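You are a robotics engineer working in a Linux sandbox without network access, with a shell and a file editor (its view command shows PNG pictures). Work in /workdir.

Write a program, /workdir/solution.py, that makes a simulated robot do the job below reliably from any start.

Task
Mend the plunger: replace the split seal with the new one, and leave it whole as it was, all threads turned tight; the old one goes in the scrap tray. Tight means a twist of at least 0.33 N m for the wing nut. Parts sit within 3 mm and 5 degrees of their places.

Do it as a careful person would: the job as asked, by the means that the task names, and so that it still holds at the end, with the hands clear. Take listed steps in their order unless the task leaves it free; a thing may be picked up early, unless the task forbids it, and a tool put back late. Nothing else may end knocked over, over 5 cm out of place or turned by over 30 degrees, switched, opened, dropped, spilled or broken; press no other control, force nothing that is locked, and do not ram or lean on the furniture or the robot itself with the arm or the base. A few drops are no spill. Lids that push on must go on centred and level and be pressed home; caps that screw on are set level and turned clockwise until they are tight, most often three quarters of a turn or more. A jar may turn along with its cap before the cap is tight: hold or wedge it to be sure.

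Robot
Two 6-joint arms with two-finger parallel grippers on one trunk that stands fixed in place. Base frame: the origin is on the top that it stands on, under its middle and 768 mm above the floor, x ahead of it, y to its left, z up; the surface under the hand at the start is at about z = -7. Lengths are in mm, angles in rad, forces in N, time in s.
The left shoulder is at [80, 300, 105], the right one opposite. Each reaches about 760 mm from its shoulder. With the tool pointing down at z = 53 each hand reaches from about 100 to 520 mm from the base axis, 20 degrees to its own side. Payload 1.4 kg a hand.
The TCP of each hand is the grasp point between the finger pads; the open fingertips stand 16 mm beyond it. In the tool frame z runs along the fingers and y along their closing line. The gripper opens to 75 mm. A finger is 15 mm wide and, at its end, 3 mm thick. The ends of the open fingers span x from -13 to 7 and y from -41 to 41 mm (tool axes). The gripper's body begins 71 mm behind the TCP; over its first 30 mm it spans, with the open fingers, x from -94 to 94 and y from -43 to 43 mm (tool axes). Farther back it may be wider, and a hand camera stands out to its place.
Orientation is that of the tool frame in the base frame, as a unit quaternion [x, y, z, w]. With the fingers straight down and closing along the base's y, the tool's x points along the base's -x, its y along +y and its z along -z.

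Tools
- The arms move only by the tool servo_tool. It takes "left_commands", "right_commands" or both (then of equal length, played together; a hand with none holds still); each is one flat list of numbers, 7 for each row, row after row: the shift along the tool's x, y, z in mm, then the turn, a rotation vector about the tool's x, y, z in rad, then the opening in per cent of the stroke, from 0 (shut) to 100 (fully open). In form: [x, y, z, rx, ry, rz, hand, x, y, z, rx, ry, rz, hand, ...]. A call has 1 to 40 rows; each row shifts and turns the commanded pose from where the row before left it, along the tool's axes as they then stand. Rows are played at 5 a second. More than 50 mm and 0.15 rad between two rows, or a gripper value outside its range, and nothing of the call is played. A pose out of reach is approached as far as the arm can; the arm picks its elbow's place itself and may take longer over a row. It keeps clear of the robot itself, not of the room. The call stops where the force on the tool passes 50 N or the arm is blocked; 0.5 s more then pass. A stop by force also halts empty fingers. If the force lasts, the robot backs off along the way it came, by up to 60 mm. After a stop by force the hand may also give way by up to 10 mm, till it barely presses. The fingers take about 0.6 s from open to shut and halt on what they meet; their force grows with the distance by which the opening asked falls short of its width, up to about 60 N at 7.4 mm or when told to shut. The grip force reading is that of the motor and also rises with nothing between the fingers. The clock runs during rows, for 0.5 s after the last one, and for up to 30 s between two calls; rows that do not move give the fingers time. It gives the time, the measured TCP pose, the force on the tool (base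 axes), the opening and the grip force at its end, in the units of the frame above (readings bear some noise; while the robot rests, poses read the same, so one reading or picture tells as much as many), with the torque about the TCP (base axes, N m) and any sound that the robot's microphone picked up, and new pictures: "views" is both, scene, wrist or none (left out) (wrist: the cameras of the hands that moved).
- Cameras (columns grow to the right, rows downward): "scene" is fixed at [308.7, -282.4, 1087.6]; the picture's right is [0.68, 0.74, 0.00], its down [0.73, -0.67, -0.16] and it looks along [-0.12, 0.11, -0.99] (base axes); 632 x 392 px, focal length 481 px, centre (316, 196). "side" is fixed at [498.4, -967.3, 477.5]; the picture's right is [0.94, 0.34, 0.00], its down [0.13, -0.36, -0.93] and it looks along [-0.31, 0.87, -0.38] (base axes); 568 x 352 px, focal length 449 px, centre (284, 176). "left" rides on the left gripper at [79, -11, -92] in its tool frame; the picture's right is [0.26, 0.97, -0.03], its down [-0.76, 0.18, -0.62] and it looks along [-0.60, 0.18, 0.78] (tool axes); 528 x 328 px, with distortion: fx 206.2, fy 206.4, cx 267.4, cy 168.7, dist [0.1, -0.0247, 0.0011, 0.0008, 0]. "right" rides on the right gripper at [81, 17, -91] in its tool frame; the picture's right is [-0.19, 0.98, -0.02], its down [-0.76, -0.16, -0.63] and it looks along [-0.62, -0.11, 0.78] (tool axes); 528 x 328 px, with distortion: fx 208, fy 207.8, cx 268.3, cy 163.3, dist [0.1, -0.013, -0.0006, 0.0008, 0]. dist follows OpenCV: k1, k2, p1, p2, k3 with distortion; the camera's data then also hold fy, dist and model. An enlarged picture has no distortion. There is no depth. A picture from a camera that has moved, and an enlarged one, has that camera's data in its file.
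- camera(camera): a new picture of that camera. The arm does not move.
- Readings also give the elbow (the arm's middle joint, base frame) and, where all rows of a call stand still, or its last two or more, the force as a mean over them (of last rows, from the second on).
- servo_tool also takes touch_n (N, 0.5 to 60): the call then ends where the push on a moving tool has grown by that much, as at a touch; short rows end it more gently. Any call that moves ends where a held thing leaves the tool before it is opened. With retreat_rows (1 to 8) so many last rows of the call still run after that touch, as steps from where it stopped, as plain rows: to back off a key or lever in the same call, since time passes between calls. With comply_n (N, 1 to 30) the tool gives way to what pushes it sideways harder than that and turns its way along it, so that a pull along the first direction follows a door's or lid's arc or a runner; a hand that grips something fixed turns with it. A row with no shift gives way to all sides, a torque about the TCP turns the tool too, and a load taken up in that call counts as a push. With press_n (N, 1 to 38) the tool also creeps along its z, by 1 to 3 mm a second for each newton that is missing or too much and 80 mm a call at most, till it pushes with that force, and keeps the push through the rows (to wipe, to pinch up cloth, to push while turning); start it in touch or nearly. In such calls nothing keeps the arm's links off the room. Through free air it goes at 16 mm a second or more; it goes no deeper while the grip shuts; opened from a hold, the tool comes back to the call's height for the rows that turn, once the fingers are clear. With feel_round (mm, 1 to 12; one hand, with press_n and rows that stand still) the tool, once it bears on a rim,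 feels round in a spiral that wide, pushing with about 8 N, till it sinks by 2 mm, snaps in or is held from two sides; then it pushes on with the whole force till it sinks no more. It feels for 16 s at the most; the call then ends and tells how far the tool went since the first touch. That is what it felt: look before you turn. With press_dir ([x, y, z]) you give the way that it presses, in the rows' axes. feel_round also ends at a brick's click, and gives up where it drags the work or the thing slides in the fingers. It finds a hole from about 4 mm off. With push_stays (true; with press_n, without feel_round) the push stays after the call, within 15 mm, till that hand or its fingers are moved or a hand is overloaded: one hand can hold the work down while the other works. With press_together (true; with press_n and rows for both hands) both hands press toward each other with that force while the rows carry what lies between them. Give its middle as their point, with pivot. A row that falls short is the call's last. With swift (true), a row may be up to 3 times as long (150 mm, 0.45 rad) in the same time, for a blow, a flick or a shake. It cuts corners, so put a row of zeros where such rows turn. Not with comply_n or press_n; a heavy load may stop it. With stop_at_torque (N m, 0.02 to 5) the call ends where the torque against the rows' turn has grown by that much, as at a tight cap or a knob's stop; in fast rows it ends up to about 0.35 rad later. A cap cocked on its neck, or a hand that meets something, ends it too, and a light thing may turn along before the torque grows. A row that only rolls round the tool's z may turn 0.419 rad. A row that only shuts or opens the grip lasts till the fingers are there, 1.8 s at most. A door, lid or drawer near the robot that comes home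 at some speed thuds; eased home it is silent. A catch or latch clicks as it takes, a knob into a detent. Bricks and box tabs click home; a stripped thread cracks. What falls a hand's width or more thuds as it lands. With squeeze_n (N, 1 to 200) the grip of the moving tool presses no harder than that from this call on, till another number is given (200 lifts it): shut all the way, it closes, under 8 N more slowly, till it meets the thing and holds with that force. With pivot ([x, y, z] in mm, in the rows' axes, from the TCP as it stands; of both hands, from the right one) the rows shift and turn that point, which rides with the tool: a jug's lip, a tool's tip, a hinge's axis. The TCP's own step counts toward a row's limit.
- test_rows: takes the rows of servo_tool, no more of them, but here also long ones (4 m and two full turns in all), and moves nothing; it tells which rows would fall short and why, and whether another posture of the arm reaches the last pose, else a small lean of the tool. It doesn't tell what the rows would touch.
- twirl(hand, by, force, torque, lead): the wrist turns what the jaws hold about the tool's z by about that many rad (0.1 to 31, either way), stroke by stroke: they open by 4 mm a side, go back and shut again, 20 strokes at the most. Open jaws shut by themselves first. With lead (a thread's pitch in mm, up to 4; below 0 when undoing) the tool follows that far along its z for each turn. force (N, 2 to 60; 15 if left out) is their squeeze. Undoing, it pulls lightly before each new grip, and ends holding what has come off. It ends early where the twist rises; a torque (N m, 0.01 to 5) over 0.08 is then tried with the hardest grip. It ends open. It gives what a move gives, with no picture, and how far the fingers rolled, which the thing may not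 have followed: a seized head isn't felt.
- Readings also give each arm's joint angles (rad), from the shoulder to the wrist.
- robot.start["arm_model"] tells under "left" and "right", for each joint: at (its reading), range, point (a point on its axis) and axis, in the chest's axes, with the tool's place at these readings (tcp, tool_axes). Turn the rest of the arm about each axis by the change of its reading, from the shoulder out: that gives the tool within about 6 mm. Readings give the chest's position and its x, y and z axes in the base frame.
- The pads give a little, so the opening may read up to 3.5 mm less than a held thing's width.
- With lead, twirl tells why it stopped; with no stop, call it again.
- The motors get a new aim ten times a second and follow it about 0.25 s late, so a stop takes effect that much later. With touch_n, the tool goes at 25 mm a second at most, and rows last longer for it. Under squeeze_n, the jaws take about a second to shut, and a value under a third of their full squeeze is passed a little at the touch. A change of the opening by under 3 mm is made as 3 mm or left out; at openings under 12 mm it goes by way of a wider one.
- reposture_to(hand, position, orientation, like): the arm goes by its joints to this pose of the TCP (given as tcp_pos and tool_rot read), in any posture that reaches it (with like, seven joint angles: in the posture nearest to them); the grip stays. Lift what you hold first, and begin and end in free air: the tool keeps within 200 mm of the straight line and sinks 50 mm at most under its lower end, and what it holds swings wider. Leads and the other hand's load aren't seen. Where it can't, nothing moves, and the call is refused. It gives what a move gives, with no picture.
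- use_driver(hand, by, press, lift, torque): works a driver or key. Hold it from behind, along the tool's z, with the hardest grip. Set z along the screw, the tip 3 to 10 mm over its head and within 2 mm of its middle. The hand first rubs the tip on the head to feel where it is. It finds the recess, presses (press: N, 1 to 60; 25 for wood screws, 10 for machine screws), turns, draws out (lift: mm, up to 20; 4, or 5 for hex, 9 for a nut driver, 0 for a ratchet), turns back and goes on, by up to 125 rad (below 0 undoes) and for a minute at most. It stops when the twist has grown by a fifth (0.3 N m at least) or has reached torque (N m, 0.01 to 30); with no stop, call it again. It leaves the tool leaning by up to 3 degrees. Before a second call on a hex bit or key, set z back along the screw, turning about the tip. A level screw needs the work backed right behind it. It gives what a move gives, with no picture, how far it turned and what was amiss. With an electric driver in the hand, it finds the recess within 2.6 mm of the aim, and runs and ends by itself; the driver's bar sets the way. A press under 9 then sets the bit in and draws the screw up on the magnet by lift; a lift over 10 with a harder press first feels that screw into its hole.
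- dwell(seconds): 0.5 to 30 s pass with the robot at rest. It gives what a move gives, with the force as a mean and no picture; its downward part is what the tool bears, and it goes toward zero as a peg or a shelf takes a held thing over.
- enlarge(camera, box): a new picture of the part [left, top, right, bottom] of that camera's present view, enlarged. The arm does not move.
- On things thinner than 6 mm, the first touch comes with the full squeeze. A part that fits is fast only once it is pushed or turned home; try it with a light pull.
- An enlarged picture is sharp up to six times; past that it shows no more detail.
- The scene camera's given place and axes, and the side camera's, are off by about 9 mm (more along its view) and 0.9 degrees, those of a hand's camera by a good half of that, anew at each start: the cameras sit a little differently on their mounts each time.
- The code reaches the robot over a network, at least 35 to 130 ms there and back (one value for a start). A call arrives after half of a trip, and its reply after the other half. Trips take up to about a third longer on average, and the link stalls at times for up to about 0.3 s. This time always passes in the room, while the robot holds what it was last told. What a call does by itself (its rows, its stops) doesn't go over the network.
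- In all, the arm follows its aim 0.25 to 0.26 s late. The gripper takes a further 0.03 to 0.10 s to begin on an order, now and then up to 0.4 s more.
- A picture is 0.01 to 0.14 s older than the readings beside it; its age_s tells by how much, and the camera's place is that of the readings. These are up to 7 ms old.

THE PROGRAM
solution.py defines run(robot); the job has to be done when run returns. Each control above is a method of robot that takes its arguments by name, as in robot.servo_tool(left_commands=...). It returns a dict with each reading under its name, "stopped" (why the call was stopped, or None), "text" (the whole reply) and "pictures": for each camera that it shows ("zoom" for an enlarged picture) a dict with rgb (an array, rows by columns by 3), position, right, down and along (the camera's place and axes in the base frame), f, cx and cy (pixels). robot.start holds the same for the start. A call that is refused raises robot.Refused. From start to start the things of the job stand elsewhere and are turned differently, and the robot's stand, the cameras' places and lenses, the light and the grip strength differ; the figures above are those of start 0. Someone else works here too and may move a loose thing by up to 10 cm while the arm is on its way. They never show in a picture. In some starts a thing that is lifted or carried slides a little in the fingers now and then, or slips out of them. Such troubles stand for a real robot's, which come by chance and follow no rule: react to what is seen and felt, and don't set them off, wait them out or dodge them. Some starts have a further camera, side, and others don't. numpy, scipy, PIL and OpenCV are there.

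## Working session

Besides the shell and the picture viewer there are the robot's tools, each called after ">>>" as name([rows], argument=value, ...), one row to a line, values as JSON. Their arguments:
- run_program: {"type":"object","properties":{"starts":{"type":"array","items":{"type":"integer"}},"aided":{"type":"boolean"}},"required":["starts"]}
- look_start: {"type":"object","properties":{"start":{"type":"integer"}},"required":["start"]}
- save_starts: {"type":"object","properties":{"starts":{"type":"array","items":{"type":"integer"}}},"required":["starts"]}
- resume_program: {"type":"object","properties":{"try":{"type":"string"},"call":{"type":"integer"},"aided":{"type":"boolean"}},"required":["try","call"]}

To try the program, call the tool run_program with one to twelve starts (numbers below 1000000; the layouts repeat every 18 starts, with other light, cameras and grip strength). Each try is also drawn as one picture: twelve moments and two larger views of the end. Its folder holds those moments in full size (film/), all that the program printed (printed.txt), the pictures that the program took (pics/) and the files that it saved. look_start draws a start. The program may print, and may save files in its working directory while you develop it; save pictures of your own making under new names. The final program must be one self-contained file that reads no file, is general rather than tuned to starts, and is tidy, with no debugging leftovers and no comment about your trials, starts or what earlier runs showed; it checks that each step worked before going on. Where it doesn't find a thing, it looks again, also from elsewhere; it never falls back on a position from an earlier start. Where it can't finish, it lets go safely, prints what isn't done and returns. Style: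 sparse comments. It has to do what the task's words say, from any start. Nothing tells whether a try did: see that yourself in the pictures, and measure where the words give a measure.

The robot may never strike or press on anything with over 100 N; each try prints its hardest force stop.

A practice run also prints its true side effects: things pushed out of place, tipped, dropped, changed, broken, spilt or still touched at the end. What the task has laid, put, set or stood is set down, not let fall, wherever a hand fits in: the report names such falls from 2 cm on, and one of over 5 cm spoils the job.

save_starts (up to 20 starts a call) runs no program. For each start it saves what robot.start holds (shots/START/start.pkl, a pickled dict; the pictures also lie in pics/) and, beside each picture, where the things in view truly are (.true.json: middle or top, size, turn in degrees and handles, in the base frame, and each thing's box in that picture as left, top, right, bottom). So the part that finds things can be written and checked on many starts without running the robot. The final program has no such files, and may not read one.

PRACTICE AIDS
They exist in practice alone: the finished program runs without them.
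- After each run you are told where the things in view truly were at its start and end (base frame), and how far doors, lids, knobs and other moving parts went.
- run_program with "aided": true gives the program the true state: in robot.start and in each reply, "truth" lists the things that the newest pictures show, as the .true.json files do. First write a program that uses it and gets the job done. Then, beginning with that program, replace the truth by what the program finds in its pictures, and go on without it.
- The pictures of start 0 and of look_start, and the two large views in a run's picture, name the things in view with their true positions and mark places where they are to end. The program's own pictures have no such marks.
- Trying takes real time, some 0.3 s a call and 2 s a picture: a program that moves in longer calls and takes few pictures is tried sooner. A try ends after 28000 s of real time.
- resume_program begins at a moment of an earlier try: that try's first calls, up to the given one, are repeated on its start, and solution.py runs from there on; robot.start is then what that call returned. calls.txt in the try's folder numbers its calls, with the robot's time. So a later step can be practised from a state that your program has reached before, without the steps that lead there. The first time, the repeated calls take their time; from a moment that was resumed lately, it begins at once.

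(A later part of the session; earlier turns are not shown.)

```bash
cd /workdir && cat src/d_arm.py src/e_bench.py src/g_moves.py
```

```text
# ---------------------------------------------------------------- the arms

JOINTS = [0, 1, 3, 4, 5, 6]
DOWN = np.diag([-1.0, 1, -1])
# balls (x, y, z, radius) in tool axes that cover a shut finger; the gripper's body and camera; the unrolled wrist
BLADE = [(x, thick / 2, min(z, TIP - thick / 2), thick / 2) for z, back, front, thick in FINGER
         for x in (back + thick / 2, front - thick / 2)] + [(-42, 5, -27, 7), (-70, 8, -48, 10), (-92, 8, -52, 8)]
HAND = [(x, y, -86, 17) for x in (-80, -44, -8) for y in (-30, 30)] + [
    (84, 13, -97, 21), (84, -13, -97, 21), (35, 0, -112, 18), (-44, 0, -130, 42)]
WRIST = np.array([(-44, 0, -180, 38), (-112, 0, -183, 44), (-50, 0, -240, 50)])


def hand_balls(width, load=()):
    blades = [(x, side * (y + width / 2), z, r) for x, y, z, r in BLADE for side in (1, -1)]
    return np.array(blades + HAND + [(*p, 0) for p in load])


def lowest(T, width):
    """The least heights of the fingertips and of the rest of the hand at a tool pose."""
    balls = hand_balls(width)
    heights = apply(T, balls[:, :3])[:, 2] - balls[:, 3]
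    return heights[balls[:, 2] > 0].min(), heights[balls[:, 2] < -20].min()


class Chain:
    """The kinematics of one arm, for one posture or many."""

    def __init__(self, start, side):
        model, chest = start["arm_model"][side], np.array(start["chest position"])
        self.signs = np.array([model["axis"][0][2] if k in (0, 5, 6) else 1 for k in JOINTS])
        self.at = np.array(model["at"])[JOINTS] * self.signs
        self.limits = np.sort(np.array(model["range"])[JOINTS].T * self.signs, axis=0)
        self.points = np.array(model["point"])[JOINTS] + chest
        self.axes = unit(np.array(model["axis"])[JOINTS]) * self.signs[:, None]
        self.home = pose(model["tcp"] + chest, Rotation.from_matrix(np.array(model["tool_axes"]).T).as_matrix())
        self.foot = self.points[0] * [1, 1, 0]
        self.crosses = np.cross(np.eye(3), self.axes[:, None])

    def links(self, q):
        """How each link has moved from the model's posture."""
        angles = (q - self.at)[..., None, None]
        R = np.eye(3) + np.sin(angles) * self.crosses + (1 - np.cos(angles)) * (self.crosses @ self.crosses)
        moves = pose(self.points - (R @ self.points[..., None])[..., 0], R)
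        for k in range(1, 6):
            moves[..., k, :, :] = moves[..., k - 1, :, :] @ moves[..., k, :, :]
        return moves

    def tool(self, q):
        return self.links(q)[..., 5, :, :] @ self.home

    def bearing(self, p):
        return np.arctan2(p[..., 1] - self.foot[1], p[..., 0] - self.foot[0])

    def solve(self, T):
        """Joint angles for a tool pose, regardless of their limits; NaN where it is out of reach."""
        pitch_axis, side_axis, roll_axis = self.axes[3:]
        wrist = self.points[5] + roll_axis * ((self.points[4] - self.points[5]) @ roll_axis)
        corners = (np.vstack([self.points[1:4], wrist]) - self.foot) @ (np.cross(pitch_axis, Z) + 1j * Z)
        upper, fore, hand = np.diff(corners)
        motion = T @ inv(self.home)
        there = motion[..., :3, :3] @ wrist + motion[..., :3, 3]
        slew = self.bearing(there) - self.bearing(self.foot + np.cross(pitch_axis, Z))
        before = np.array([side_axis, pitch_axis, np.cross(side_axis, pitch_axis)])
        after = np.array([side_axis, np.cross(roll_axis, side_axis), roll_axis]).T
        R = before @ rot(-slew[..., None] * Z) @ motion[..., :3, :3] @ after
        pitch, roll = np.arctan2(R[..., 0, 2], R[..., 2, 2]), np.arctan2(R[..., 1, 0], R[..., 1, 1])
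        side = np.arcsin(pitch_axis @ roll_axis) - np.arcsin(np.clip(R[..., 1, 2], -1, 1))
        span = (np.linalg.norm((there - self.foot)[..., :2], axis=-1) + 1j * there[..., 2]
                - hand * np.exp(-1j * pitch) - corners[0])
        cosine = (abs(span) ** 2 - abs(upper) ** 2 - abs(fore) ** 2) / (2 * abs(upper * fore))
        elbow = np.arccos(np.where(abs(cosine) < 1, cosine, np.nan)) - np.angle(upper / fore)
        shoulder = np.angle((upper + fore * np.exp(-1j * np.nan_to_num(elbow))) / span)
        q = self.at + np.stack([slew, shoulder, elbow, pitch - shoulder - elbow, side, roll], -1)
        q[..., 5] = wrap(q[..., 5])
        return q


class Arm:
    """One arm, moved in true poses: its joints truly stand at their readings plus the offsets."""

    def __init__(self, robot, side):
        self.robot, self.side, self.chain = robot, side, Chain(robot.start, side)
        self.foot, self.offsets = self.chain.foot, np.zeros(6)
        self.take(robot.start)
        self.aim, self.opening, self.trail = self.read, self.width, []
        self.mount = inv(self.read) @ camera_pose(robot.start["pictures"][side])

    def take(self, reply):
        def get(name):
            return np.array(reply[f"{self.side}_{name}"], float)
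        self.reply = reply
        self.read = pose(get("tcp_pos"), Rotation.from_quat(get("tool_rot")).as_matrix())
        self.q = self.chain.solve(self.read)
        if np.isnan(self.q).any():
            self.q = get("joint angles")[JOINTS] * self.chain.signs
        self.width, self.force, self.torque = float(get("width")), get("wrist_force"), get("torque")

    def true(self, q):
        return self.chain.tool(q + self.offsets)

    @property
    def T(self):
        return self.true(self.q)

    @property
    def goal(self):
        q = self.chain.solve(self.aim)
        return self.T if np.isnan(q).any() else self.true(q)

    def joints(self, T):
        return self.chain.solve(np.asarray(T)) - self.offsets

    def reaches(self, T):
        q, (low, high) = self.joints(T), self.chain.limits
        return ((q > low + [0.03, 0.03, 0.45, 0.03, 0.03, 0.03]) & (q < high - 0.03)).all(-1)

    def radius(self, p):
        return norm((p - self.foot)[:2])

    def upright(self, p, roll=0.0):
        """The tool pointing down with its tips at p, rolled from the line that leads away from the arm's foot."""
        return pose(p + TIP * Z, rot(Z * (self.chain.bearing(p) + roll)) @ DOWN)

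    def roll(self, T):
        return wrap(heading(levelled(T @ pose(R=DOWN))) - self.chain.bearing(T[:3, 3]))

    def eased(self, T):
        """T, leaning outwards about the fingertips as little as the arm needs."""
        tips = apply(T, TIP * Z)
        axis = unit(np.cross(tips - self.foot, Z))
        leaning = about(tips, np.arange(85)[:, None] * DEG * axis) @ T
        return leaning[self.reaches(leaning).argmax()]

    def balls(self, q, width, load=()):
        """Centres and radii of balls that cover the arm and the points that it carries, for each posture."""
        local, q = hand_balls(width, load), np.atleast_2d(q)
        hand = [balls[:, :3] @ T[:, :3, :3].swapaxes(1, 2) + T[:, None, :3, 3]
                for balls, T in ((local, self.true(q)), (WRIST, self.true(q * [1, 1, 1, 1, 1, 0])))]
        moves = self.chain.links(q + self.offsets)
        joints = (moves[..., :3, :3] @ self.chain.points[..., None])[..., 0] + moves[..., :3, 3]
        limbs = [np.linspace(joints[:, k], joints[:, k + 1], 5, endpoint=False, axis=1) for k in (1, 2)]
        return np.concatenate(hand + limbs, 1), np.r_[local[:, 3], WRIST[:, 3], np.full(5, 40), np.full(5, 50)]

    def rows(self, aims):
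        """Rows for poses as the arm reads them, and the poses that the rounded rows lead to."""
        rows, ends = [], [self.aim]
        for aim in aims:
            step = inv(ends[-1]) @ aim
            shift, turn = step[:3, 3].round(1), rotvec(step).round(3)
            rows.append([*shift, *turn, np.clip(self.opening / STROKE * 100, 0, 100)])
            ends.append(ends[-1] @ pose(shift, rot(turn)))
        return {f"{self.side}_commands": np.ravel(rows).tolist()}, ends[-1]

    def hindrance(self, postures):
        """The robot's own objection to these postures, if it has one."""
        aims = self.chain.tool(np.clip(postures, *self.chain.limits + [[0.02], [-0.02]]))
        text = self.robot.test_rows(**self.rows(aims[::-1][::len(aims) // 40 + 1][::-1])[0])["text"]
        return text if "short" in text else None

    def send(self, aims, **options):
        """Play poses as the arm reads them. Returns why the arm did not get through, if it did not."""
        aims = [T for A, B in zip([self.aim, *aims], aims) for T in between(A, B, 45, 0.145)]
        for k in range(0, len(aims), 40):
            commands, end = self.rows(aims[k:k + 40])
            self.take(self.robot.servo_tool(**commands, **options))
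            self.aim = end
            self.trail += [aim[:3, 3] for aim in aims[k:k + 40]]
            trace(self, len(aims), options)  # DEBUG
            short = "out of reach" in self.reply["text"] and norm(gap(self.aim, self.read)[:3]) > 3
            if self.reply["stopped"] or short:
                self.aim = self.read
                return self.reply["stopped"] or "out of reach"
        return None

    def follow(self, poses, **options):
        postures, (low, high) = self.joints(poses), self.chain.limits
        if not ((postures > low - 0.2) & (postures < high + 0.2)).all():
            raise Trouble("the arm cannot reach")
        return self.send(self.chain.tool(np.clip(postures, low + 0.01, high - 0.01)), **options)

    def move(self, T, step=10.0, turn=0.12, **options):
        return self.follow([self.eased(way) for way in between(self.goal, T, step, turn)], **options)

    def resync(self, share=1.0):
        """In free air, count what sag and friction leave of the way as a lasting offset of the commands."""
        self.aim = nudge(self.aim, share * gap(self.aim, self.read) * [1, 1, 1, 0.5, 0.5, 0.5])

    def settle(self, T, within=0.7):
        T = self.eased(T)
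        self.move(T)
        taken = np.zeros(3)
        for _ in range(6):
            miss = gap(self.T, T)[:3]
            taken += miss
            if norm(miss * [1, 1, 0.7]) < within or norm(taken) > 9:
                break
            self.resync(0.8)
            self.move(T)
        return gap(self.T, T)[:3]

    def jaws(self, opening, **options):
        self.opening = opening
        self.send([self.aim] * 2, **options)


# ---------------------------------------------------------------- what is known about the bench

POST, HELD, LYING, LOST = "on the post", "in the hand", "lying loose", "lost"


class Solid:
    """A convex obstacle, padded by so many millimetres."""

    def __init__(self, name, corners, pad=0.0):
        self.name, self.corners, self.pad = name, corners, pad
        self.planes = np.unique(ConvexHull(corners).equations.round(4), axis=0)

    def distance(self, P):
        return (P @ self.planes[:, :3].T + self.planes[:, 3]).max(-1) - self.pad


class Part:
    """A loose part. T is its pose on the plunger, in the tool or on the bench, as its place says.

    Its foot sits at seat on the plunger. The fingertips take it at grip above its foot, where it is that wide;
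    if it lies tipped over, they take it where it is widest."""

    def __init__(self, name, shape, hull, seat, grip, width, widest):
        self.name, self.shape, self.hull, self.widest = name, shape, hull, widest
        self.seat, self.grip, self.width, self.height = seat, grip, width, hull[:, 2].max()
        self.place, self.T, self.trail, self.misses = LOST, None, [], []

    def put(self, place, T):
        self.place, self.T = place, T

    def lose(self, *places):
        """Note that it went missing from somewhere along these places."""
        self.place, self.trail = LOST, 25 * np.unique(np.rint(np.multiply(places, [1, 1, 0]) / 25), axis=0)


class Bench:
    def __init__(self, robot):
        self.arms = [Arm(robot, side) for side in ("right", "left")]
        self.arm = None
        self.W = self.tray = self.leaflet = None
        self.size, self.tray_size, self.level = np.ones(3), None, -4.0
        self.tall_things = []
        wings = [(WING + y * Y) * [x, 1, 1] for x in (-1, 1) for y in (-2.45, 2.45)]
        self.nut = Part("wing nut", NUT, np.vstack([rings((10.2, 0), (10.2, 11)), *wings]), 97, 2.3, 20.4, 13)
        self.follower = Part("follower", FOLLOWER, rings((22.9, 0), (22.9, 4), (15, 25.3)), 71.7, 14.5, 30, 2)
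        self.old, self.new = (Part(name, SEAL, rings((26.6, 0), (27.8, 16.1)), 68, 3.5, 55.6, 10)
                              for name in ("split seal", "new seal"))
        self.parts = [self.old, self.new, self.follower, self.nut]

    def at(self, place):
        return [part for part in self.parts if part.place == place]

    def seat(self, part):
        return pose(part.seat * self.size * Z)

    def pose(self, part):
        return (self.W if part.place == POST else self.arm.T if part.place == HELD else np.eye(4)) @ part.T

    def body(self, part, T):
        return Body(part.shape, T, self.size)

    def hull(self, part, T):
        return apply(T, part.hull * self.size)

    def middle(self, part, T):
        return apply(T, part.height / 2 * self.size * Z)

    def floor(self, part, T):
        return self.hull(part, T)[:, 2].min()

    def resting(self, part, place, R):
        """The pose of a part that is turned by R and rests on the level of a place, with its middle over it."""
        T = pose(R=R[:3, :3])
        return nudge(T, place - [*self.middle(part, T)[:2], self.floor(part, T)])

    def plunger(self, W, parts, taller=1.0, play=(0, 0)):
        """The stand and these parts on it, which may sit off its axis by some play."""
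        size = self.size * [1, 1, taller]
        return [Body(STAND, W, size)] + [Body(part.shape, W @ nudge(part.T, [*play, (taller - 1) * part.T[2, 3]]), size)
                                         for part in parts]

    def crown(self):
        """The height of the stud or of what sits highest on it."""
        return max([STUD_TOP * self.size[2]] + [self.hull(part, part.T)[:, 2].max() + 3 for part in self.at(POST)])

    def solids(self, hollow=False):
        """Everything that stands on the bench, the arms' moving links aside; a hollow tray is just its walls."""
        solids = [Solid("mast", rings((52, 0), (45, 75))),
                  Solid("mast", np.vstack([rings((28, 0)), rings((28, 600)) - 130 * X]))]
        for arm in self.arms:
            solids += [Solid("foot", arm.foot + block(76, 204, -10, 22) - 20 * np.sign(arm.foot) * Y),
                       Solid("foot", arm.foot + rings((48, 0), (55, 150)))]
        if self.W is not None:
            crown = (23 if self.crown() > (STUD_TOP + 1) * self.size[2] else 16, self.crown() / self.size[2])
            for corners in (block(138, 84, 0, 16), block(66, 56, 0, 30), rings((29, 0), (29, 85), crown)):
                solids.append(Solid("plunger", apply(self.W, corners * self.size)))
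        if self.tray is not None:
            length, width = self.tray_size
            walls = [wall for side in (-0.5, 0.5) for wall in (block(4, width, 0, 28) + side * (length - 4) * X,
                                                               block(length, 4, 0, 28) + side * (width - 4) * Y)]
            solids += [Solid("tray", apply(self.tray, corners)) for corners in (walls if hollow else [np.vstack(walls)])]
        if self.leaflet is not None:
            solids.append(Solid("leaflet", self.leaflet, 10))
        solids += [Solid("tall thing", corners, 20) for corners in self.tall_things]
        return solids + [Solid(part.name, self.hull(part, part.T)) for part in self.at(LYING)]


# ---------------------------------------------------------------- getting about

HIGH = 165.0  # fingertips this far above the bench pass over all low things


class Planner:
    def __init__(self, bench):
        self.bench = bench

    def gauge(self, arm, skip=()):
        """A function that tells for each posture how badly it crowds the things around."""
        bench = self.bench
        solids = [solid for solid in bench.solids(hollow=True) if solid.name not in skip]
        load = [p for part in bench.at(HELD) if arm is bench.arm for p in bench.hull(part, part.T)]
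        other = bench.arms[bench.arms[0] is arm]
        (others,), other_radii = other.balls(other.q, other.width)

        def crowding(postures):
            centres, radii = arm.balls(postures, max(arm.opening, arm.width), load)
            centres, radii = np.delete(centres, np.s_[-10:-5], 1), np.delete(radii, np.s_[-10:-5])
            gaps = [solid.distance(centres) for solid in solids] + [centres[..., 2] - bench.level + 4]
            gaps.append((np.linalg.norm(centres[:, :, None] - others[::2], axis=3) - other_radii[::2] - 25).min(2))
            gaps = (np.array(gaps) - radii).min(2)
            return sum(weight * np.maximum(margin - gaps, 0) ** 2 for margin, weight in ((45, 0.06), (18, 1), (4, 30))).sum(0)

        return crowding

    def choose(self, arm, options, rises=(0,), skip=(), worst=25000):
        """The best of some (pose, cost) that the arm can take, also raised by each of rises."""
        crowding, ranked = self.gauge(arm, skip), []
        for T, cost in options:
            poses = [arm.eased(nudge(T, rise * Z)) for rise in rises]
            if arm.reaches(poses).all():
                lean = np.mean([norm(gap(T, eased)[3:]) for eased in poses]) / DEG
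                ranked.append((cost + 25 * lean + crowding(arm.joints(poses)).max(), T, poses))
        for cost, T, poses in sorted(ranked, key=lambda entry: entry[0])[:20]:
            beyond = arm.eased(nudge(poses[0], 7 * unit((arm.foot - T[:3, 3]) * [1, 1, 0]) - 6 * Z))
            route = self.route(arm, poses[-1], HIGH, 260)
            if cost < worst and route is not None and not arm.hindrance([*route[::len(route) // 30 + 1], *arm.joints([*poses[::-1], beyond])]):
                say('choose', T[:3, 3], round(arm.roll(T) / DEG), round(cost), len(ranked))  # DEBUG
                return T
        raise Trouble("the place is out of the arm's reach")

    def route(self, arm, T, height, radius):
        """Postures that rise to a height, draw in to a radius, swing round and come down to T."""
        legs = []
        for end in (arm.goal, T):
            tips = apply(end, TIP * Z)
            top = nudge(end, max(self.bench.level + height - tips[2], 0) * Z)
            leg = [arm.eased(way) for way in (end, *between(end, top, 25, 1))]
            if arm.radius(tips) > radius:
                inner = arm.foot + (apply(top, TIP * Z) - arm.foot) * [radius / arm.radius(tips), radius / arm.radius(tips), 1]
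                leg.append(arm.eased(arm.upright(inner, np.clip(arm.roll(end), -1.7, 1.7))))
            legs.append(leg)
        corners = arm.joints(legs[0] + legs[1][::-1])
        if np.isnan(corners).any():
            return None
        steps = np.maximum(np.linalg.norm(np.diff(arm.true(corners)[:, :3, 3], axis=0), axis=1) / 22,
                           np.abs(np.diff(corners, axis=0)).max(1) / 0.1)
        return np.vstack([np.linspace(a, b, int(n) + 2)[1:] for a, b, n in zip(corners, corners[1:], steps) if n > 0.01]
                         + [corners[-1:]])

    def travel(self, arm, T, skip=(), least=0.0):
        """Take the arm to T by the clearest of a few routes."""
        T, crowding, ranked = arm.eased(T), self.gauge(arm, skip), []
        for height, radius in itertools.product({max(h, least) for h in (0, 50, 75, 105, 135, 155, 180, 220)},
                                                (1000, 330, 260, 190)):
            route = self.route(arm, T, height, radius)
            if route is not None:
                ranked.append((crowding(route).sum() + 6 * len(route), route))
        for cost, route in sorted(ranked, key=lambda entry: entry[0]):
            if not arm.hindrance(route):
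                say('travel', T[:3, 3], round(cost), len(route))  # DEBUG
                stop = arm.follow(arm.true(route))
                if stop:
                    raise Trouble(f"the arm was stopped on its way ({stop})")
                arm.resync(0.6)
                return
        raise Trouble("there is no way for the arm")

    def stand_aside(self, arm, places, eye, margin):
        """Move an arm from over these places, as seen from an eye, unless it is clear of them. True if it moved."""
        rays = unit(eye[:3, 3] - places)

        def cover(T):
            (centres,), radii = arm.balls(arm.joints(arm.eased(T)), arm.width)
            gaps = (np.linalg.norm(np.cross(centres[:, None] - places, rays), axis=2) - radii[:, None]).min(0)
            return np.clip(margin - gaps, 0, margin).mean() / margin

        now = cover(arm.T)
        poses = [arm.upright(arm.foot + [r * np.cos(a), r * np.sin(a), self.bench.level + HIGH])
                 for r in (200, 290) for a in np.arange(-90, 91, 10) * DEG]
        if now < 0.01 or min(map(cover, poses)) > 0.7 * now:
            return False
        options = [(T, 3000 * cover(T) / now + norm(gap(arm.T, T)[:3]) + abs(T[1, 3] - arm.foot[1]) / 2) for T in poses]
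        self.travel(arm, self.choose(arm, options), least=HIGH)
        return True
```

```bash
cd /workdir && cat src/f_scene.py
```

```text
# ---------------------------------------------------------------- the scene camera

SURE, FOUND = 0.6, 0.66  # the share of its edges by which a part counts as seen: where it must be, and anywhere
# the shades of the leaflet's print from its top down, 0 for ink to 9 for paper
PRINT = np.pad([list(map(int, row)) for row in """
867776677777788999 898888799986799977 898699898888898988 984399996699995899 810136986699985899 985227975469975489
899988999899778788 899997996699888888 999899994499201006 998699841379203206 985579841116322237 998788888678888877
""".split()], 1, constant_values=2)


def zoom(robot, camera, eye, points=None, pad=0.0, screens=()):
    """An enlarged picture of these points with pad millimetres around them, or of the whole view."""
    lens = robot.start["pictures"][camera]
    size = np.array(np.shape(lens["rgb"])[1::-1])
    low, high = 0 * size, size
    if points is not None:
        local = apply(inv(eye), points)
        depth = np.maximum(local[:, 2:], 20)
        pixels, room = local[:, :2] / depth * lens["f"] + [lens["cx"], lens["cy"]], pad * lens["f"] / depth
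        low, high = np.clip((pixels - room).min(0), 0, size - 50), np.clip((pixels + room).max(0), 50, size)
    reply = robot.enlarge(camera=camera, box=[int(v) for v in (*low, *high)])
    return View(reply["pictures"]["zoom"], eye, screens)


def blur(image, sigma):
    return cv2.GaussianBlur(image.astype(np.float32), (0, 0), max(sigma, 0.3))


def disc(radius):
    return cv2.getStructuringElement(cv2.MORPH_ELLIPSE, (2 * max(int(round(radius)), 1) + 1,) * 2)


def peaks(image, least, apart):
    """The pixels of an image's local maxima, highest first."""
    v, u = np.nonzero((image > least) & (image == cv2.dilate(image, disc(apart))))
    return np.c_[u, v][np.argsort(-image[v, u])]


def find_leaflet(view, level):
    """The corners of the leaning leaflet and its stand, or None."""
    grain = view.grain(view.on_level(view.centre, level + 120))
    rows, columns = (np.ravel(k).astype(np.float32) for k in np.indices(PRINT.shape))
    across, up, shades = (columns - 9.5) / 18, (12.5 - rows) / 12, np.ravel(PRINT).astype(np.float32)
    usual, spread = np.array([415, 0.41, 255]), np.array([35, 0.025, 22])

    def sheets(crowd):
        x, y, yaw, width, run, height = crowd.T
        c, s = width * np.cos(yaw), width * np.sin(yaw)
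        return np.c_[x, y, level + 0 * x], np.c_[c, s, 0 * x], np.c_[-s * run, c * run, height]

    def likeness(crowd, image):
        foot, side, rise = sheets(crowd)
        axes = np.stack([foot - view.eye[:3, 3], side, rise], 1) @ view.eye[:3, :3]
        u, v, w = (axes[..., k].astype(np.float32) @ np.array([1 + 0 * up, across, up]) for k in range(3))
        found = cv2.remap(image, *((view.f * c / w + middle).astype(np.float32) for c, middle in zip((u, v), view.centre)),
                          cv2.INTER_NEAREST, borderValue=0)
        seen = (found != 0).astype(np.float32)
        n = seen.sum(1) + 1e-3
        mean, shade = found.sum(1) / n, seen @ shades / n
        spreads = ((found ** 2).sum(1) / n - mean ** 2 + 0.005) * (seen @ shades ** 2 / n - shade ** 2 + 0.5)
        return ((found @ shades / n - mean * shade) / np.sqrt(spreads) * (n / len(shades)) ** 0.3
                - 0.004 * (((crowd[:, 3:] - usual) / spread) ** 2).sum(1))

    dice = np.random.default_rng(0)
    feet = view.on_level(dice.uniform(0, view.size, (80000, 2)), level)
    crowd = np.c_[feet[:, :2], dice.uniform(-np.pi, np.pi, len(feet)), dice.normal(usual, spread / 2, (len(feet), 3))]
    for sigma, rounds in ((14, 2), (8, 14)):
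        image = np.where(view.hidden, np.float32(0), blur(view.tones[..., 0], sigma / grain))
        crowd, score = evolve(lambda tried: np.concatenate([likeness(part, image) for part in np.array_split(tried, 20)]),
                              crowd, rounds)
        best = crowd[:1]
        crowd = np.repeat(crowd[:50], 200, 0) + dice.normal(0, [12, 12, 0.07, *spread / 2], (10000, 6))
    foot, side, rise = (v[0] for v in sheets(best))
    say('leaflet', score, best[0])  # DEBUG
    if score < 0.54:
        return None
    nearer = rise + 25 * unit(view.eye[:3, 3] - foot - rise)
    return np.array([foot + a * side + b for a in (-0.5, 0.5) for b in (0, nearer, rise * [1.15, 1.15, 0])])


def find_tray(view, p, sizes):
    """The pose and size of the red oblong near p, or None."""
    redness = view.tones[..., 1] - np.percentile(view.tones[..., 1], 25)
    evidence, cell = np.clip((redness - 0.17) / 0.05, view.hidden - 1.0, 1), 3
    grid = np.dstack([*np.mgrid[-64:64, -64:64] + 0.5, np.zeros((128, 128))]) * cell
    found = []
    for yaw in np.arange(0, 180, 3) * DEG:
        T = pose(p) @ spin(yaw)
        total = cv2.integral(np.minimum(*(view.sample(evidence, apply(T, grid + z * Z)) for z in (5, 23))))
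        for size in sizes:
            m, n = np.rint(np.divide(size, cell)).astype(int)
            sums = total[m:, n:] - total[m:, :-n] - total[:-m, n:] + total[:-m, :-n]
            corner = np.argwhere(sums > sums.max() - 5).mean(0)
            found.append((sums.max(), T @ pose([*(corner + [m / 2, n / 2] - 64) * cell, 0]), size))
    score, T, size = max(found, key=lambda entry: entry[0])
    say('tray', T[:3, 3], heading(T) / DEG, size, score * cell ** 2 / np.prod(size))  # DEBUG
    shot('tray', view, clouds=[apply(T, block(*size, 0, 25))])  # DEBUG
    return (T, size) if score * cell ** 2 > 0.5 * np.prod(size) else None


def tilts(*angles):
    """Rotations that tilt by these many degrees to all sides."""
    return [rot(turn) for a in np.array(angles) * DEG
            for turn in rings((a, 0), count=max(int(17 * np.sin(a) ** 0.7), 1))]


class Eye:
    """What both cameras can do with their bench_view(points, pad), in which the robot is masked."""

    whole = None  # an earlier whole view to compare with
    scale_doubt = 0.0001

    def match(self, view, part, poses, reach, spread, yaws=range(0, 180, 7), tries=3):
        """The pose of a part within reach of one of these poses, and the share of its edges met."""
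        bench = self.bench
        poses = [T @ spin(a * DEG) for T in poses for a in (yaws if part is bench.nut else [0])]
        found, slack = [(poses[0], 0.0)], max(1.5, 22 * spread[3])
        hits = sweep(view, [[bench.body(part, T)] for T in poses], reach, slack)
        for _, k, shift in [hit for hit in hits if norm(hit[2]) < 2 * reach + 8][:tries]:
            rough = nudge(poses[k], shift)
            x, met = locate([view], lambda x: [Body(part.shape, nudge(rough, x[:6]), bench.size * (1 + x[6]))],
                            [*spread, self.scale_doubt], (slack, 0.8))
            found.append((nudge(rough, x[:6]), met))
            if met > 0.8 and (tries <= 3 or met > 0.92):
                break
        return max(found, key=lambda entry: entry[1])

    def recognise(self, part, T):
        """Like match, for a part that lies near T, on any of its sides."""
        bench = self.bench
        view = self.bench_view([bench.middle(part, T)], 55)
        view.screens += bench.plunger(bench.W, bench.at(POST))
        sway = 0.015 if slope(T) < 3 * DEG else 0.06
        place = np.r_[bench.middle(part, T)[:2], bench.floor(part, T)]
        best, met = self.match(view, part, [T], 35, [2, 2, 3, sway, sway, 0.08])
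        first = met  # DEBUG
        if met < 0.9:
            poses = [bench.resting(part, place, R) for R in tilts(0, 22, 45, 67, 88, 111, 133, 157, 180)]
            other, other_met = self.match(view, part, poses, 35, [3, 3, 4, 0.12, 0.12, 0.12], range(0, 180, 23), 8)
            middle = bench.middle(part, other)
            grounded = view.on_level(view.project(middle), middle[2] + place[2] - bench.floor(part, other))
            other, other_met = self.match(view, part, [nudge(other, grounded - middle)], 2, [2, 2, 3, 0.06, 0.06, 0.1], [-20, 0, 20])
            if other_met > met + 0.04:
                best, met = other, other_met
        met += 0.14 * self.stands_alone(view, bench.hull(part, best))
        if any(norm((bench.middle(part, best) - bench.middle(known, known.T))[:2]) < 22
               for known in bench.at(LYING) if known is not part):
            met = 0.0
        say('recognise', type(self).__name__, part.name, bench.middle(part, best), f'tilt {slope(best) / DEG:.0f} {first:.2f} {met:.2f}', true_of(self.robot, part))  # DEBUG
        shot('sight', view, [bench.body(part, best)])  # DEBUG
        keep('recognise', view=view, part=bench.parts.index(part), T=T, size=bench.size, W=bench.W, truth=dict(self.robot.truth))  # DEBUG
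        return best, met, view

    def stands_alone(self, view, hull):
        """From 0 to 1, how free of edges the picture is around something."""
        away = cv2.distanceTransform((~view.covered([hull])).astype(np.uint8), cv2.DIST_L2, 3) * view.grain(hull).mean()
        around = (away > 3) & (away < 12) & ~view.hidden
        rough = np.linalg.norm(cv2.morphologyEx(blur(view.tones, 1), cv2.MORPH_GRADIENT, disc(2)), axis=2) > 0.12
        return max(1 - rough[around].mean() / 0.07, 0) if around.sum() > 500 else 0.0

    def marks(self, view, trail, reach):
        """Places within reach of a trail where something new or unknown stands out, likeliest first."""
        bench, cell = self.bench, 2.5
        x, y = np.meshgrid(*(np.arange(along.min() - reach, along.max() + reach, cell) for along in trail.T[:2]))
        grid = np.dstack([x, y, np.full(x.shape, bench.level + 8)])

        def contrast(tones, hidden):
            tones = np.clip(128 + 100 * view.sample(tones - np.median(tones, axis=(0, 1)), grid), 0, 255).astype(np.uint8)
            steps = np.linalg.norm(cv2.absdiff(tones, cv2.medianBlur(tones, 35)), axis=2) / 100
            return np.minimum(steps, 0.3) * (cv2.erode(view.sample(~(view.hidden | hidden), grid), disc(2)) > 0.99)

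        weight = contrast(view.tones, view.covered([solid.corners for solid in bench.solids()]))
        if self.whole:
            stack = apply(bench.W, rings((28, 66), (28, 85), (22, 120)) * bench.size)
            moved = view.covered([stack] + [bench.hull(part, part.T) for part in bench.at(LYING)])
            changed = np.minimum(contrast(view.tones - self.whole.tones, self.whole.hidden), contrast(view.tones, moved))
            weight = 0.4 * weight + changed
        away = np.linalg.norm(grid[:, :, None, :2] - trail[:, :2], axis=3).min(2)
        weight = blur(weight / (1 + away / 250), 8 / cell)
        _LOG.append(1); cv2.imwrite(f'v{len(_LOG):03d}_{_CALLS[0]}_marks.jpg', np.hstack([view.sample(view.rgb, grid)[..., ::-1], np.dstack([weight * 1500, weight * 1500, (weight == 0) * 90])]).clip(0, 255).astype(np.uint8))  # DEBUG
        return [grid[v, u] - 8 * Z for u, v in peaks(weight, 0.025, 25 / cell)]

    def search(self, view, part, reach):
        """Look for a lost part in a view. True if it was found."""
        bench, best = self.bench, FOUND
        for place in self.marks(view, part.trail, reach)[:6]:
            on_plate = (np.abs(apply(inv(bench.W), place) / bench.size) < [69, 42, 20]).all()
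            T, met, _ = self.recognise(part, pose(place + on_plate * 10 * Z))
            met -= 0.08 * sum(norm(T[:2, 3] - miss[:2]) < 20 for miss in part.misses)
            if bench.leaflet is not None and Solid("leaflet", bench.leaflet).distance(bench.middle(part, T) + 5 * Z) < 0:
                continue  # the leaflet shows drawings of the parts
            if met > best:
                best = met
                part.put(LYING, T)
            if met > 0.85:
                break
        return part.place == LYING


class Scene(Eye):
    """Finds things from above. The whole view keeps, for each pixel, the last tones that no arm hid."""

    scale_doubt = 0.02

    def __init__(self, robot, bench):
        self.robot, self.bench = robot, bench
        self.eye, self.whole = camera_pose(robot.start["pictures"]["scene"]), None
        self.refresh()
        if bench.leaflet is None and "side" in robot.start["pictures"]:
            bench.leaflet = find_leaflet(zoom(robot, "side", camera_pose(robot.start["pictures"]["side"])), bench.level)

    def bench_view(self, points=None, pad=0.0):
        view = zoom(self.robot, "scene", self.eye, points, pad)
        mask = np.zeros(view.hidden.shape, np.uint8)
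        for arm in self.bench.arms:
            (centres,), radii = arm.balls(arm.q, arm.width)
            for pixel, radius in zip(view.project(centres), (radii + 15) / np.maximum(view.grain(centres), 0.1)):
                cv2.circle(mask, [int(v) for v in pixel], int(radius), 1, -1)
        view.hidden = mask > 0
        return view

    def refresh(self):
        view, bench = self.bench_view(), self.bench
        self.middle = view.on_level(view.centre, bench.level)
        self.grain = view.grain(self.middle)
        table = (np.linalg.norm(view.ground(bench.level) - self.middle, axis=2) < 280) & ~view.hidden
        view.tones -= np.median(view.tones[table], axis=0)
        self.latest = view.hidden.copy()
        if self.whole:
            kept = view.hidden & ~self.whole.hidden
            view.tones[kept] = self.whole.tones[kept]
            view.hidden &= ~kept
        self.whole = view
        leaflet = find_leaflet(view, bench.level)
        bench.leaflet = bench.leaflet if leaflet is None else leaflet
        green = (view.tones[..., 1] < -0.15) & (np.abs(view.tones[..., 2]) < -view.tones[..., 1])
        bench.tall_things = self.columns(green, 120, 290)
        shot('scene', view, clouds=[s.corners for s in bench.solids()])  # DEBUG

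    def columns(self, mask, width, height):
        """The corners of the upright things, at most that large, that show as the blobs of a mask."""
        contours, _ = cv2.findContours(mask.astype(np.uint8), cv2.RETR_EXTERNAL, cv2.CHAIN_APPROX_NONE)
        blobs = [self.whole.on_level(c[:, 0], self.bench.level) for c in contours if cv2.contourArea(c) ** 0.5 * self.grain > 25]
        nearest = [blob[np.linalg.norm(blob - self.eye[:3, 3], axis=1).argmin()] for blob in blobs]
        feet = [blob[np.linalg.norm(blob - end, axis=1) < width][::4] for blob, end in zip(blobs, nearest)]
        return [np.vstack(foot + block(2, 2, 0, height)[:, None]) for foot in feet]

    def spots(self, image, least, apart, known):
        """Where an image of the whole view peaks within the arms' reach, off the known solids."""
        covered = self.whole.covered([s.corners for s in self.bench.solids() if s.name in known])
        image = np.where(cv2.dilate(covered.astype(np.uint8), disc(8 / self.grain)) > 0, 0, image).astype(np.float32)
        places = self.whole.on_level(peaks(blur(image, 10 / self.grain), least, apart / self.grain), self.bench.level + 15)
        return [p - 15 * Z for p in places if min(arm.radius(p) for arm in self.bench.arms) < 700
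                and norm(p - self.middle) < 600]

    def warmth(self):
        return cv2.morphologyEx(self.whole.tones[..., 1:].sum(2), cv2.MORPH_TOPHAT, disc(80 / self.grain))

    def find_tray(self):
        bench = self.bench
        sizes = list(itertools.product(range(105, 160, 3), range(87, 135, 3)))
        for p in self.spots(cv2.erode(self.whole.tones[..., 1], disc(20 / self.grain)), 0.17, 90, ["leaflet"])[:3]:
            found = find_tray(self.bench_view([p], 150), p, sizes)
            if found:
                bench.tray, bench.tray_size = found
                return True
        return False

    def find_plunger(self):
        bench = self.bench
        stack = [bench.old, bench.follower]
        for part in stack:
            part.put(POST, bench.seat(part))
        spots = self.spots(np.minimum(self.warmth(), 0.25), 0.1, 60, ["leaflet", "tray"])
        for p in sorted(spots[:8], key=lambda spot: norm(spot - self.middle))[:5]:
            view = self.bench_view([p], 150)
            choices = [(pose(p) @ spin(a), s) for a in np.arange(0, 180, 7.5) * DEG for s in (0.82, 0.9, 0.98, 1.07)]
            for _, k, shift in sweep(view, [[Body(STAND, T, (s, s, 1))] for T, s in choices], 90, 5)[:1]:
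                rough, s = nudge(choices[k][0], shift), choices[k][1]

                def build(x):
                    T, size = nudge(rough, x[:2]) @ spin(x[2]), np.array([s + x[3], s + x[3], 1.03 + x[4]])
                    return [Body(STAND, T, size)] + [Body(b.shape, T @ pose(b.seat * size * Z), size) for b in stack]

                x, met = locate([view], build, [4, 4, 0.06, 0.04, 0.08], (4, 2), 1.1)
                say('plunger', nudge(rough, x[:2])[:3, 3], s + x[3], 1.03 + x[4], _, met)  # DEBUG
                shot('plunger', view, build(x))  # DEBUG
                if met > 0.62 and not view.hidden[tuple(view.project(rough[:3, 3]).astype(int).clip(0, view.size - 1)[::-1])]:
                    bench.W, bench.size = nudge(rough, x[:2]) @ spin(x[2]), np.array([s + x[3], s + x[3], 1.03 + x[4]])
                    for part in (*stack, bench.nut):
                        part.put(POST, bench.seat(part))
                    return True
        return False

    def find_new_seal(self):
        bench = self.bench
        for p in self.spots(self.warmth(), 0.15, 40, ["leaflet", "tray", "plunger"])[:3]:
            view = self.bench_view([p], 90)
            for _, _, shift in sweep(view, [[bench.body(bench.new, pose(p))]], 30, 3)[:1]:

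                def build(x):
                    return [Body(SEAL, nudge(pose(p + shift), x[:2]), bench.size * (1 + x[2]))]

                x, met = locate([view], build, [3, 3, 0.02], (2,), 1.2)
                say('new seal', p + shift, x, met)  # DEBUG
                shot('seal', view, build(x))  # DEBUG
                if met > 0.55:
                    bench.new.put(LYING, nudge(pose(p + shift), x[:2]))
                    return True
        return False

    def room(self, places):
        """How far the bench was seen bare around each of these places."""
        tones = cv2.medianBlur(self.whole.tones, 5)
        rough = cv2.morphologyEx(tones[..., 0], cv2.MORPH_GRADIENT, disc(2)) > 0.13
        tinted = cv2.erode(np.linalg.norm(tones[..., 1:], axis=2), disc(9 / self.grain)) > 0.055
        bare = np.pad(~(rough | tinted | self.whole.hidden)[1:-1, 1:-1], 1).astype(np.uint8)
        u, v = self.whole.project(places).astype(int).clip(0, self.whole.size - 1).T
        cv2.imwrite('bare.png', bare * 255)  # DEBUG
        return cv2.distanceTransform(bare, cv2.DIST_L2, 5)[v, u] * self.grain

    def align(self, motion):
        """Carry the camera, and what it alone has shown, along with a correction of the plunger's pose."""
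        bench = self.bench
        self.eye = self.whole.eye = motion @ self.eye
        bench.tall_things = [apply(motion, corners) for corners in bench.tall_things]
        if bench.leaflet is not None:
            bench.leaflet = apply(motion, bench.leaflet)
        if bench.tray is not None:
            bench.tray = motion @ bench.tray
        for part in bench.at(LYING):
            part.T = motion @ part.T
```

```bash
cd /workdir && cat src/h_eyes.py
```

```text
# ---------------------------------------------------------------- the working hand's camera

class HandCamera(Eye):
    """Measures things close up, and learns from the plunger how the arm and this camera truly stand."""

    def __init__(self, robot, bench):
        self.robot, self.bench, self.arm = robot, bench, bench.arm
        self.rough, self.mount, self.mount_met = bench.W, self.arm.mount, 0.0
        self.given_mount, self.looks, self.proportions = self.arm.mount, [], []

    def view(self, points=None, pad=0.0):
        arm = self.arm
        return zoom(self.robot, arm.side, arm.T @ arm.mount, points, pad, fingers(arm.T, arm.width))

    def bench_view(self, points=None, pad=0.0):
        arm, bench, view = self.arm, self.bench, self.view(points, pad)
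        blades = [[(x, side * (arm.width / 2 + y), z) for z, back, front, thick in [*FINGER, (-60, -100, 7, 24)]
                   for x in (back, front + 1) for y in (-1, thick + 1)] for side in (1, -1)]
        view.hidden = view.covered([apply(arm.T, blade) for blade in blades]
                                   + [bench.hull(part, bench.pose(part)) for part in bench.at(HELD)])
        return view

    def learn_mount(self):
        """Find how the camera sits on the gripper from the fingers' outlines."""
        arm = self.arm
        view = self.view(apply(arm.T, block(1, arm.width + 10, -25, TIP)), 12)
        view.eye, view.screens = self.given_mount, []

        def build(x):
            return fingers(view.eye @ inv(nudge(view.eye, x)), arm.width)

        x, met = locate([view], build, [3.5, 3.5, 3.5, 0.005, 0.005, 0.005], (4, 2, 1), 0.35)
        say('fingers', six(x), met)  # DEBUG
        shot('fingers', view, build(x))  # DEBUG
        if met > max(self.mount_met, 0.45):
            arm.mount = self.mount = nudge(view.eye, x)
            self.mount_met = met

    def plunger_points(self):
        bench = self.bench
        points = apply(bench.W, np.vstack([OBLONG * [60, 36, 8], OBLONG * [16, 16, 122]]) * bench.size)
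        return np.vstack([points] + [bench.hull(part, bench.pose(part)) for part in bench.at(HELD)])

    def shifted(self, W, x):
        top = pose(90 * self.bench.size * Z)
        return nudge(W @ top, x) @ inv(top)

    def study(self):
        """Look at the whole plunger to learn from it. True if it was made out."""
        bench, first = self.bench, not self.looks
        if self.mount_met < 0.75:
            self.learn_mount()
        W, stack = bench.W, [bench.old, bench.follower]
        views = [self.view(self.plunger_points(), 45 if first else 16)]
        if first:
            poses = [nudge(W, dz * Z) @ spin(a * DEG) for a in (-10, -5, 0, 5, 10) for dz in (-14, 0, 14)]
            for _, k, shift in sweep(views[0], [bench.plunger(T, []) for T in poses], 60, 5)[:1]:
                W = nudge(poses[k], shift)
        else:
            views.append(self.view(apply(W, block(40, 40, 72, 115) * bench.size), 8))

        def build(x):
            return bench.plunger(self.shifted(W, x[:6]), stack, 1 + x[6])

        spread = [6, 6, 6, 0.035, 0.035, 0.05, 0.07] if first else [4, 4, 3, 0.02, 0.02, 0.02, 0.02]
        x, met = locate(views, build, spread, within=0.8 if first else 0.5)
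        say('study', six(gap(bench.W, self.shifted(W, x[:6]))), bench.size[2] * (1 + x[6]), met)  # DEBUG
        shot('study', views[0], build(x))  # DEBUG
        if met < 0.62:
            return False
        seen = inv(self.shifted(W, x[:6])) @ views[0].eye
        self.looks.append((self.arm.q, seen[:3, :3], seen[:3, 3] / bench.size[0], 2.0 if first else 1.0))
        self.proportions.append(bench.size[2] / bench.size[0] * (1 + x[6]))
        self.learn()
        return True

    def learn(self):
        """Fit the joints' offsets, the camera's mount and the plunger's place and size to all looks so far."""
        bench, arm = self.bench, self.arm
        loose = 0.4 if self.mount_met else 3.5
        spread = np.r_[np.array([1.2, 0.8, 1, 1.4, 1.4, 2.7]) * DEG, [loose] * 3, [0.003] * 3, 20, 20, 6, 0.05, 0.05]

        def unpack(y):
            y = y * spread
            return y[:6], nudge(np.eye(4), y[6:12]) @ self.mount, nudge(self.rough, y[12:15]) @ spin(y[15]), 1 + y[16]

        def misses(y):
            offsets, mount, W, larger = unpack(y)
            return np.concatenate([gap(arm.chain.tool(q + offsets), W @ pose(p * bench.size[0] * larger, R) @ inv(mount))
                                   / [0.6, 0.6, 0.6, 0.003, 0.003, 0.004] / doubt for q, R, p, doubt in self.looks] + [y])

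        solution = least_squares(misses, np.zeros(len(spread)))
        arm.offsets, arm.mount, bench.W, larger = unpack(solution.x)
        bench.size = bench.size[0] * larger * np.array([1, 1, np.median(self.proportions[1:] or self.proportions)])
        bench.level = bench.W[2, 3]
        for part in bench.at(POST):
            part.T = bench.seat(part)
        say('learnt', arm.offsets / DEG, bench.W[:3, 3], bench.size, solution.cost)  # DEBUG

    def inspect(self, part):
        """Measure how a part sits on the plunger, or in the hand over it.

        Returns the plunger's pose as seen from here, and whether the part was made out."""
        bench, held = self.bench, part.place == HELD
        view = self.view(self.plunger_points(), 8)
        below = [other for other in bench.at(POST) if other is not part]
        view.screens += [bench.body(other, bench.pose(other)) for other in {part, *bench.at(HELD)}]

        def build(x):
            return bench.plunger(self.shifted(bench.W, x[:6]), below, play=x[6:])

        x, met = locate([view], build, [2, 2, 2, 0.005, 0.005, 0.01, 0.6, 0.6], (3, 1.5))
        W = self.shifted(bench.W, x[:6])
        view.screens[2:] = build(x)
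        keep('inspect', view=view, part=bench.parts.index(part), parts=[(p.place, p.T) for p in bench.parts], size=bench.size, W=W, T=self.arm.T, truth=dict(self.robot.truth))  # DEBUG
        if met < 0.55:
            shot('BADplunger', view, view.screens[2:])  # DEBUG
            raise Trouble("the plunger is not where it was")
        T, part_met = self.in_hand(view, part) if held else self.on_post(view, part, W)
        shot('inspect', view, view.screens[2:] + [bench.body(part, T)])  # DEBUG
        say('inspect', part.name, part.place, six(x[:6]), f'{met:.2f} {part_met:.2f}', 'off seat', six(gap(W @ bench.seat(part), T)), f'tilt {slope(T) / DEG:.0f}', true_of(self.robot, part))  # DEBUG
        if part_met > SURE:
            part.T = inv(self.arm.T if held else W) @ T
        return W, part_met > SURE

    def on_post(self, view, part, W):
        """A part's pose on the post, square on its axis unless a cocked one suits clearly better."""
        bench = self.bench
        poses = [W @ pose(z * bench.size * Z) for z in np.arange(part.seat, STUD_TOP + 2, 2)]
        turns = 0.15 if part is bench.nut else 0.001
        cocked, cocked_met = self.match(view, part, poses, 0.8, [0.6, 0.6, 1.5, 0.04, 0.04, turns])
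        if cocked_met < 0.75:
            poses = [T @ pose(R=R) for T in poses[::-2] for R in tilts(0, 14, 28)]
            other = self.match(view, part, poses, 4, [1.5, 1.5, 2, 0.08, 0.08, turns], range(0, 180, 15), 5)
            cocked, cocked_met = other if other[1] > max(cocked_met, SURE) + 0.06 else (cocked, cocked_met)
        local = inv(W) @ cocked
        ray = local[:3, 3] - apply(inv(W), view.eye[:3, 3])
        height = local[2, 3] - ray[2] * (local[:2, 3] @ ray[:2]) / (ray[:2] @ ray[:2])

        def place(x):
            return W @ pose((height + x[0]) * Z + x[1] * unit(np.cross(ray, Z))) @ spin(heading(local) + x[2])

        x, met = locate([view], lambda x: [bench.body(part, place(x))], [2, 0.5, turns], (1.5, 0.8), 0.6)
        x[0] = max(x[0], part.seat * bench.size[2] - height)
        return place(x) if met > min(cocked_met - 0.1, 0.65) else cocked, max(met, cocked_met)

    def in_hand(self, view, part):
        T = self.bench.pose(part)
        spread = [1.2, 1.2, 1.5, 0.03, 0.03, 0.08]
        found = self.match(view, part, [T], 4, spread, range(-28, 29, 7))
        if found[1] < 0.72:
            pads, axis = apply(self.arm.T, PAD), self.arm.T[:3, 1]
            poses = [nudge(about(pads, a * DEG * axis) @ T, dz * Z) for a in range(-90, 91, 10) for dz in (0, -5)]
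            found = max(found, self.match(view, part, poses, 12, np.multiply(spread, 2), range(-28, 29, 14)), key=lambda e: e[1])
        return found

    def check_grip(self, part):
        """Measure how a part sits in the hand. True if it was made out."""
        view = self.view(self.bench.hull(part, self.bench.pose(part)), 10)
        T, met = self.in_hand(view, part)
        say('held', part.name, six(gap(self.bench.pose(part), T)), f'tilt {slope(pose(R=DOWN) @ inv(self.arm.T) @ T) / DEG:.0f} {met:.2f}', true_of(self.robot, part))  # DEBUG
        shot('held', view, [self.bench.body(part, T)])  # DEBUG
        keep('held', view=view, part=self.bench.parts.index(part), inhand=part.T, size=self.bench.size, T=self.arm.T, truth=dict(self.robot.truth))  # DEBUG
        if met > SURE:
            part.T = inv(self.arm.T) @ T
        return met > SURE

    def seal_clings(self):
        """Whether the split seal has come along under the follower."""
        bench, follower = self.bench, self.bench.follower
        T = bench.pose(follower) @ inv(bench.seat(follower)) @ bench.seat(bench.old)
        view = self.view(bench.hull(bench.old, T), 14)
        view.screens.append(bench.body(follower, bench.pose(follower)))
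        poses = [T @ pose(-sag * Z, R) for tilt, sag in ((0, 0), (8, 3), (17, 6)) for R in tilts(tilt)]
        T, met = self.match(view, bench.old, poses, 2, [1, 1, 1.5, 0.06, 0.06, 0.001])
        say('clings', f'{met:.2f}', true_of(self.robot, bench.old), true_of(self.robot, bench.follower))  # DEBUG
        shot('clings', view, [bench.body(bench.old, T)])  # DEBUG
        if met > 0.65 and follower.place == HELD:
            bench.old.put(HELD, inv(self.arm.T) @ T)
        return met > 0.65

    def sight(self, part):
        """Measure a part that lies about where it is thought to. Returns the view."""
        bench = self.bench
        T, met, view = self.recognise(part, part.T)
        seen = part if met > FOUND else None
        if seen and part.shape is SEAL:
            wall = apply(T, rings((26, 8), (18, 2), count=16) * bench.size)
            seen = bench.new if np.median(view.sample(view.tones[..., 1:].sum(2), wall[None])) > 0.38 else bench.old
            say('warmth', part.name, np.median(view.sample(view.tones[..., 1:].sum(2), wall[None])))  # DEBUG
        if seen and seen.place in (LOST, LYING):
            seen.put(LYING, T)
        if seen is not part:
            part.misses.append(part.T[:3, 3])
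            part.lose(part.T[:3, 3], *part.trail)
            raise Trouble(f"the {part.name} is not where it should lie")
        part.trail, part.misses = [], []
        return view

    def sight_tray(self):
        """Measure where the tray stands. True if it was made out."""
        bench, view = self.bench, self.bench_view()
        view.hidden |= view.covered([solid.corners for solid in bench.solids() if solid.name in ("plunger", bench.old.name)])
        found = find_tray(view, bench.tray[:3, 3], [bench.tray_size])
        if found:
            bench.tray = found[0]
        return bool(found)
```

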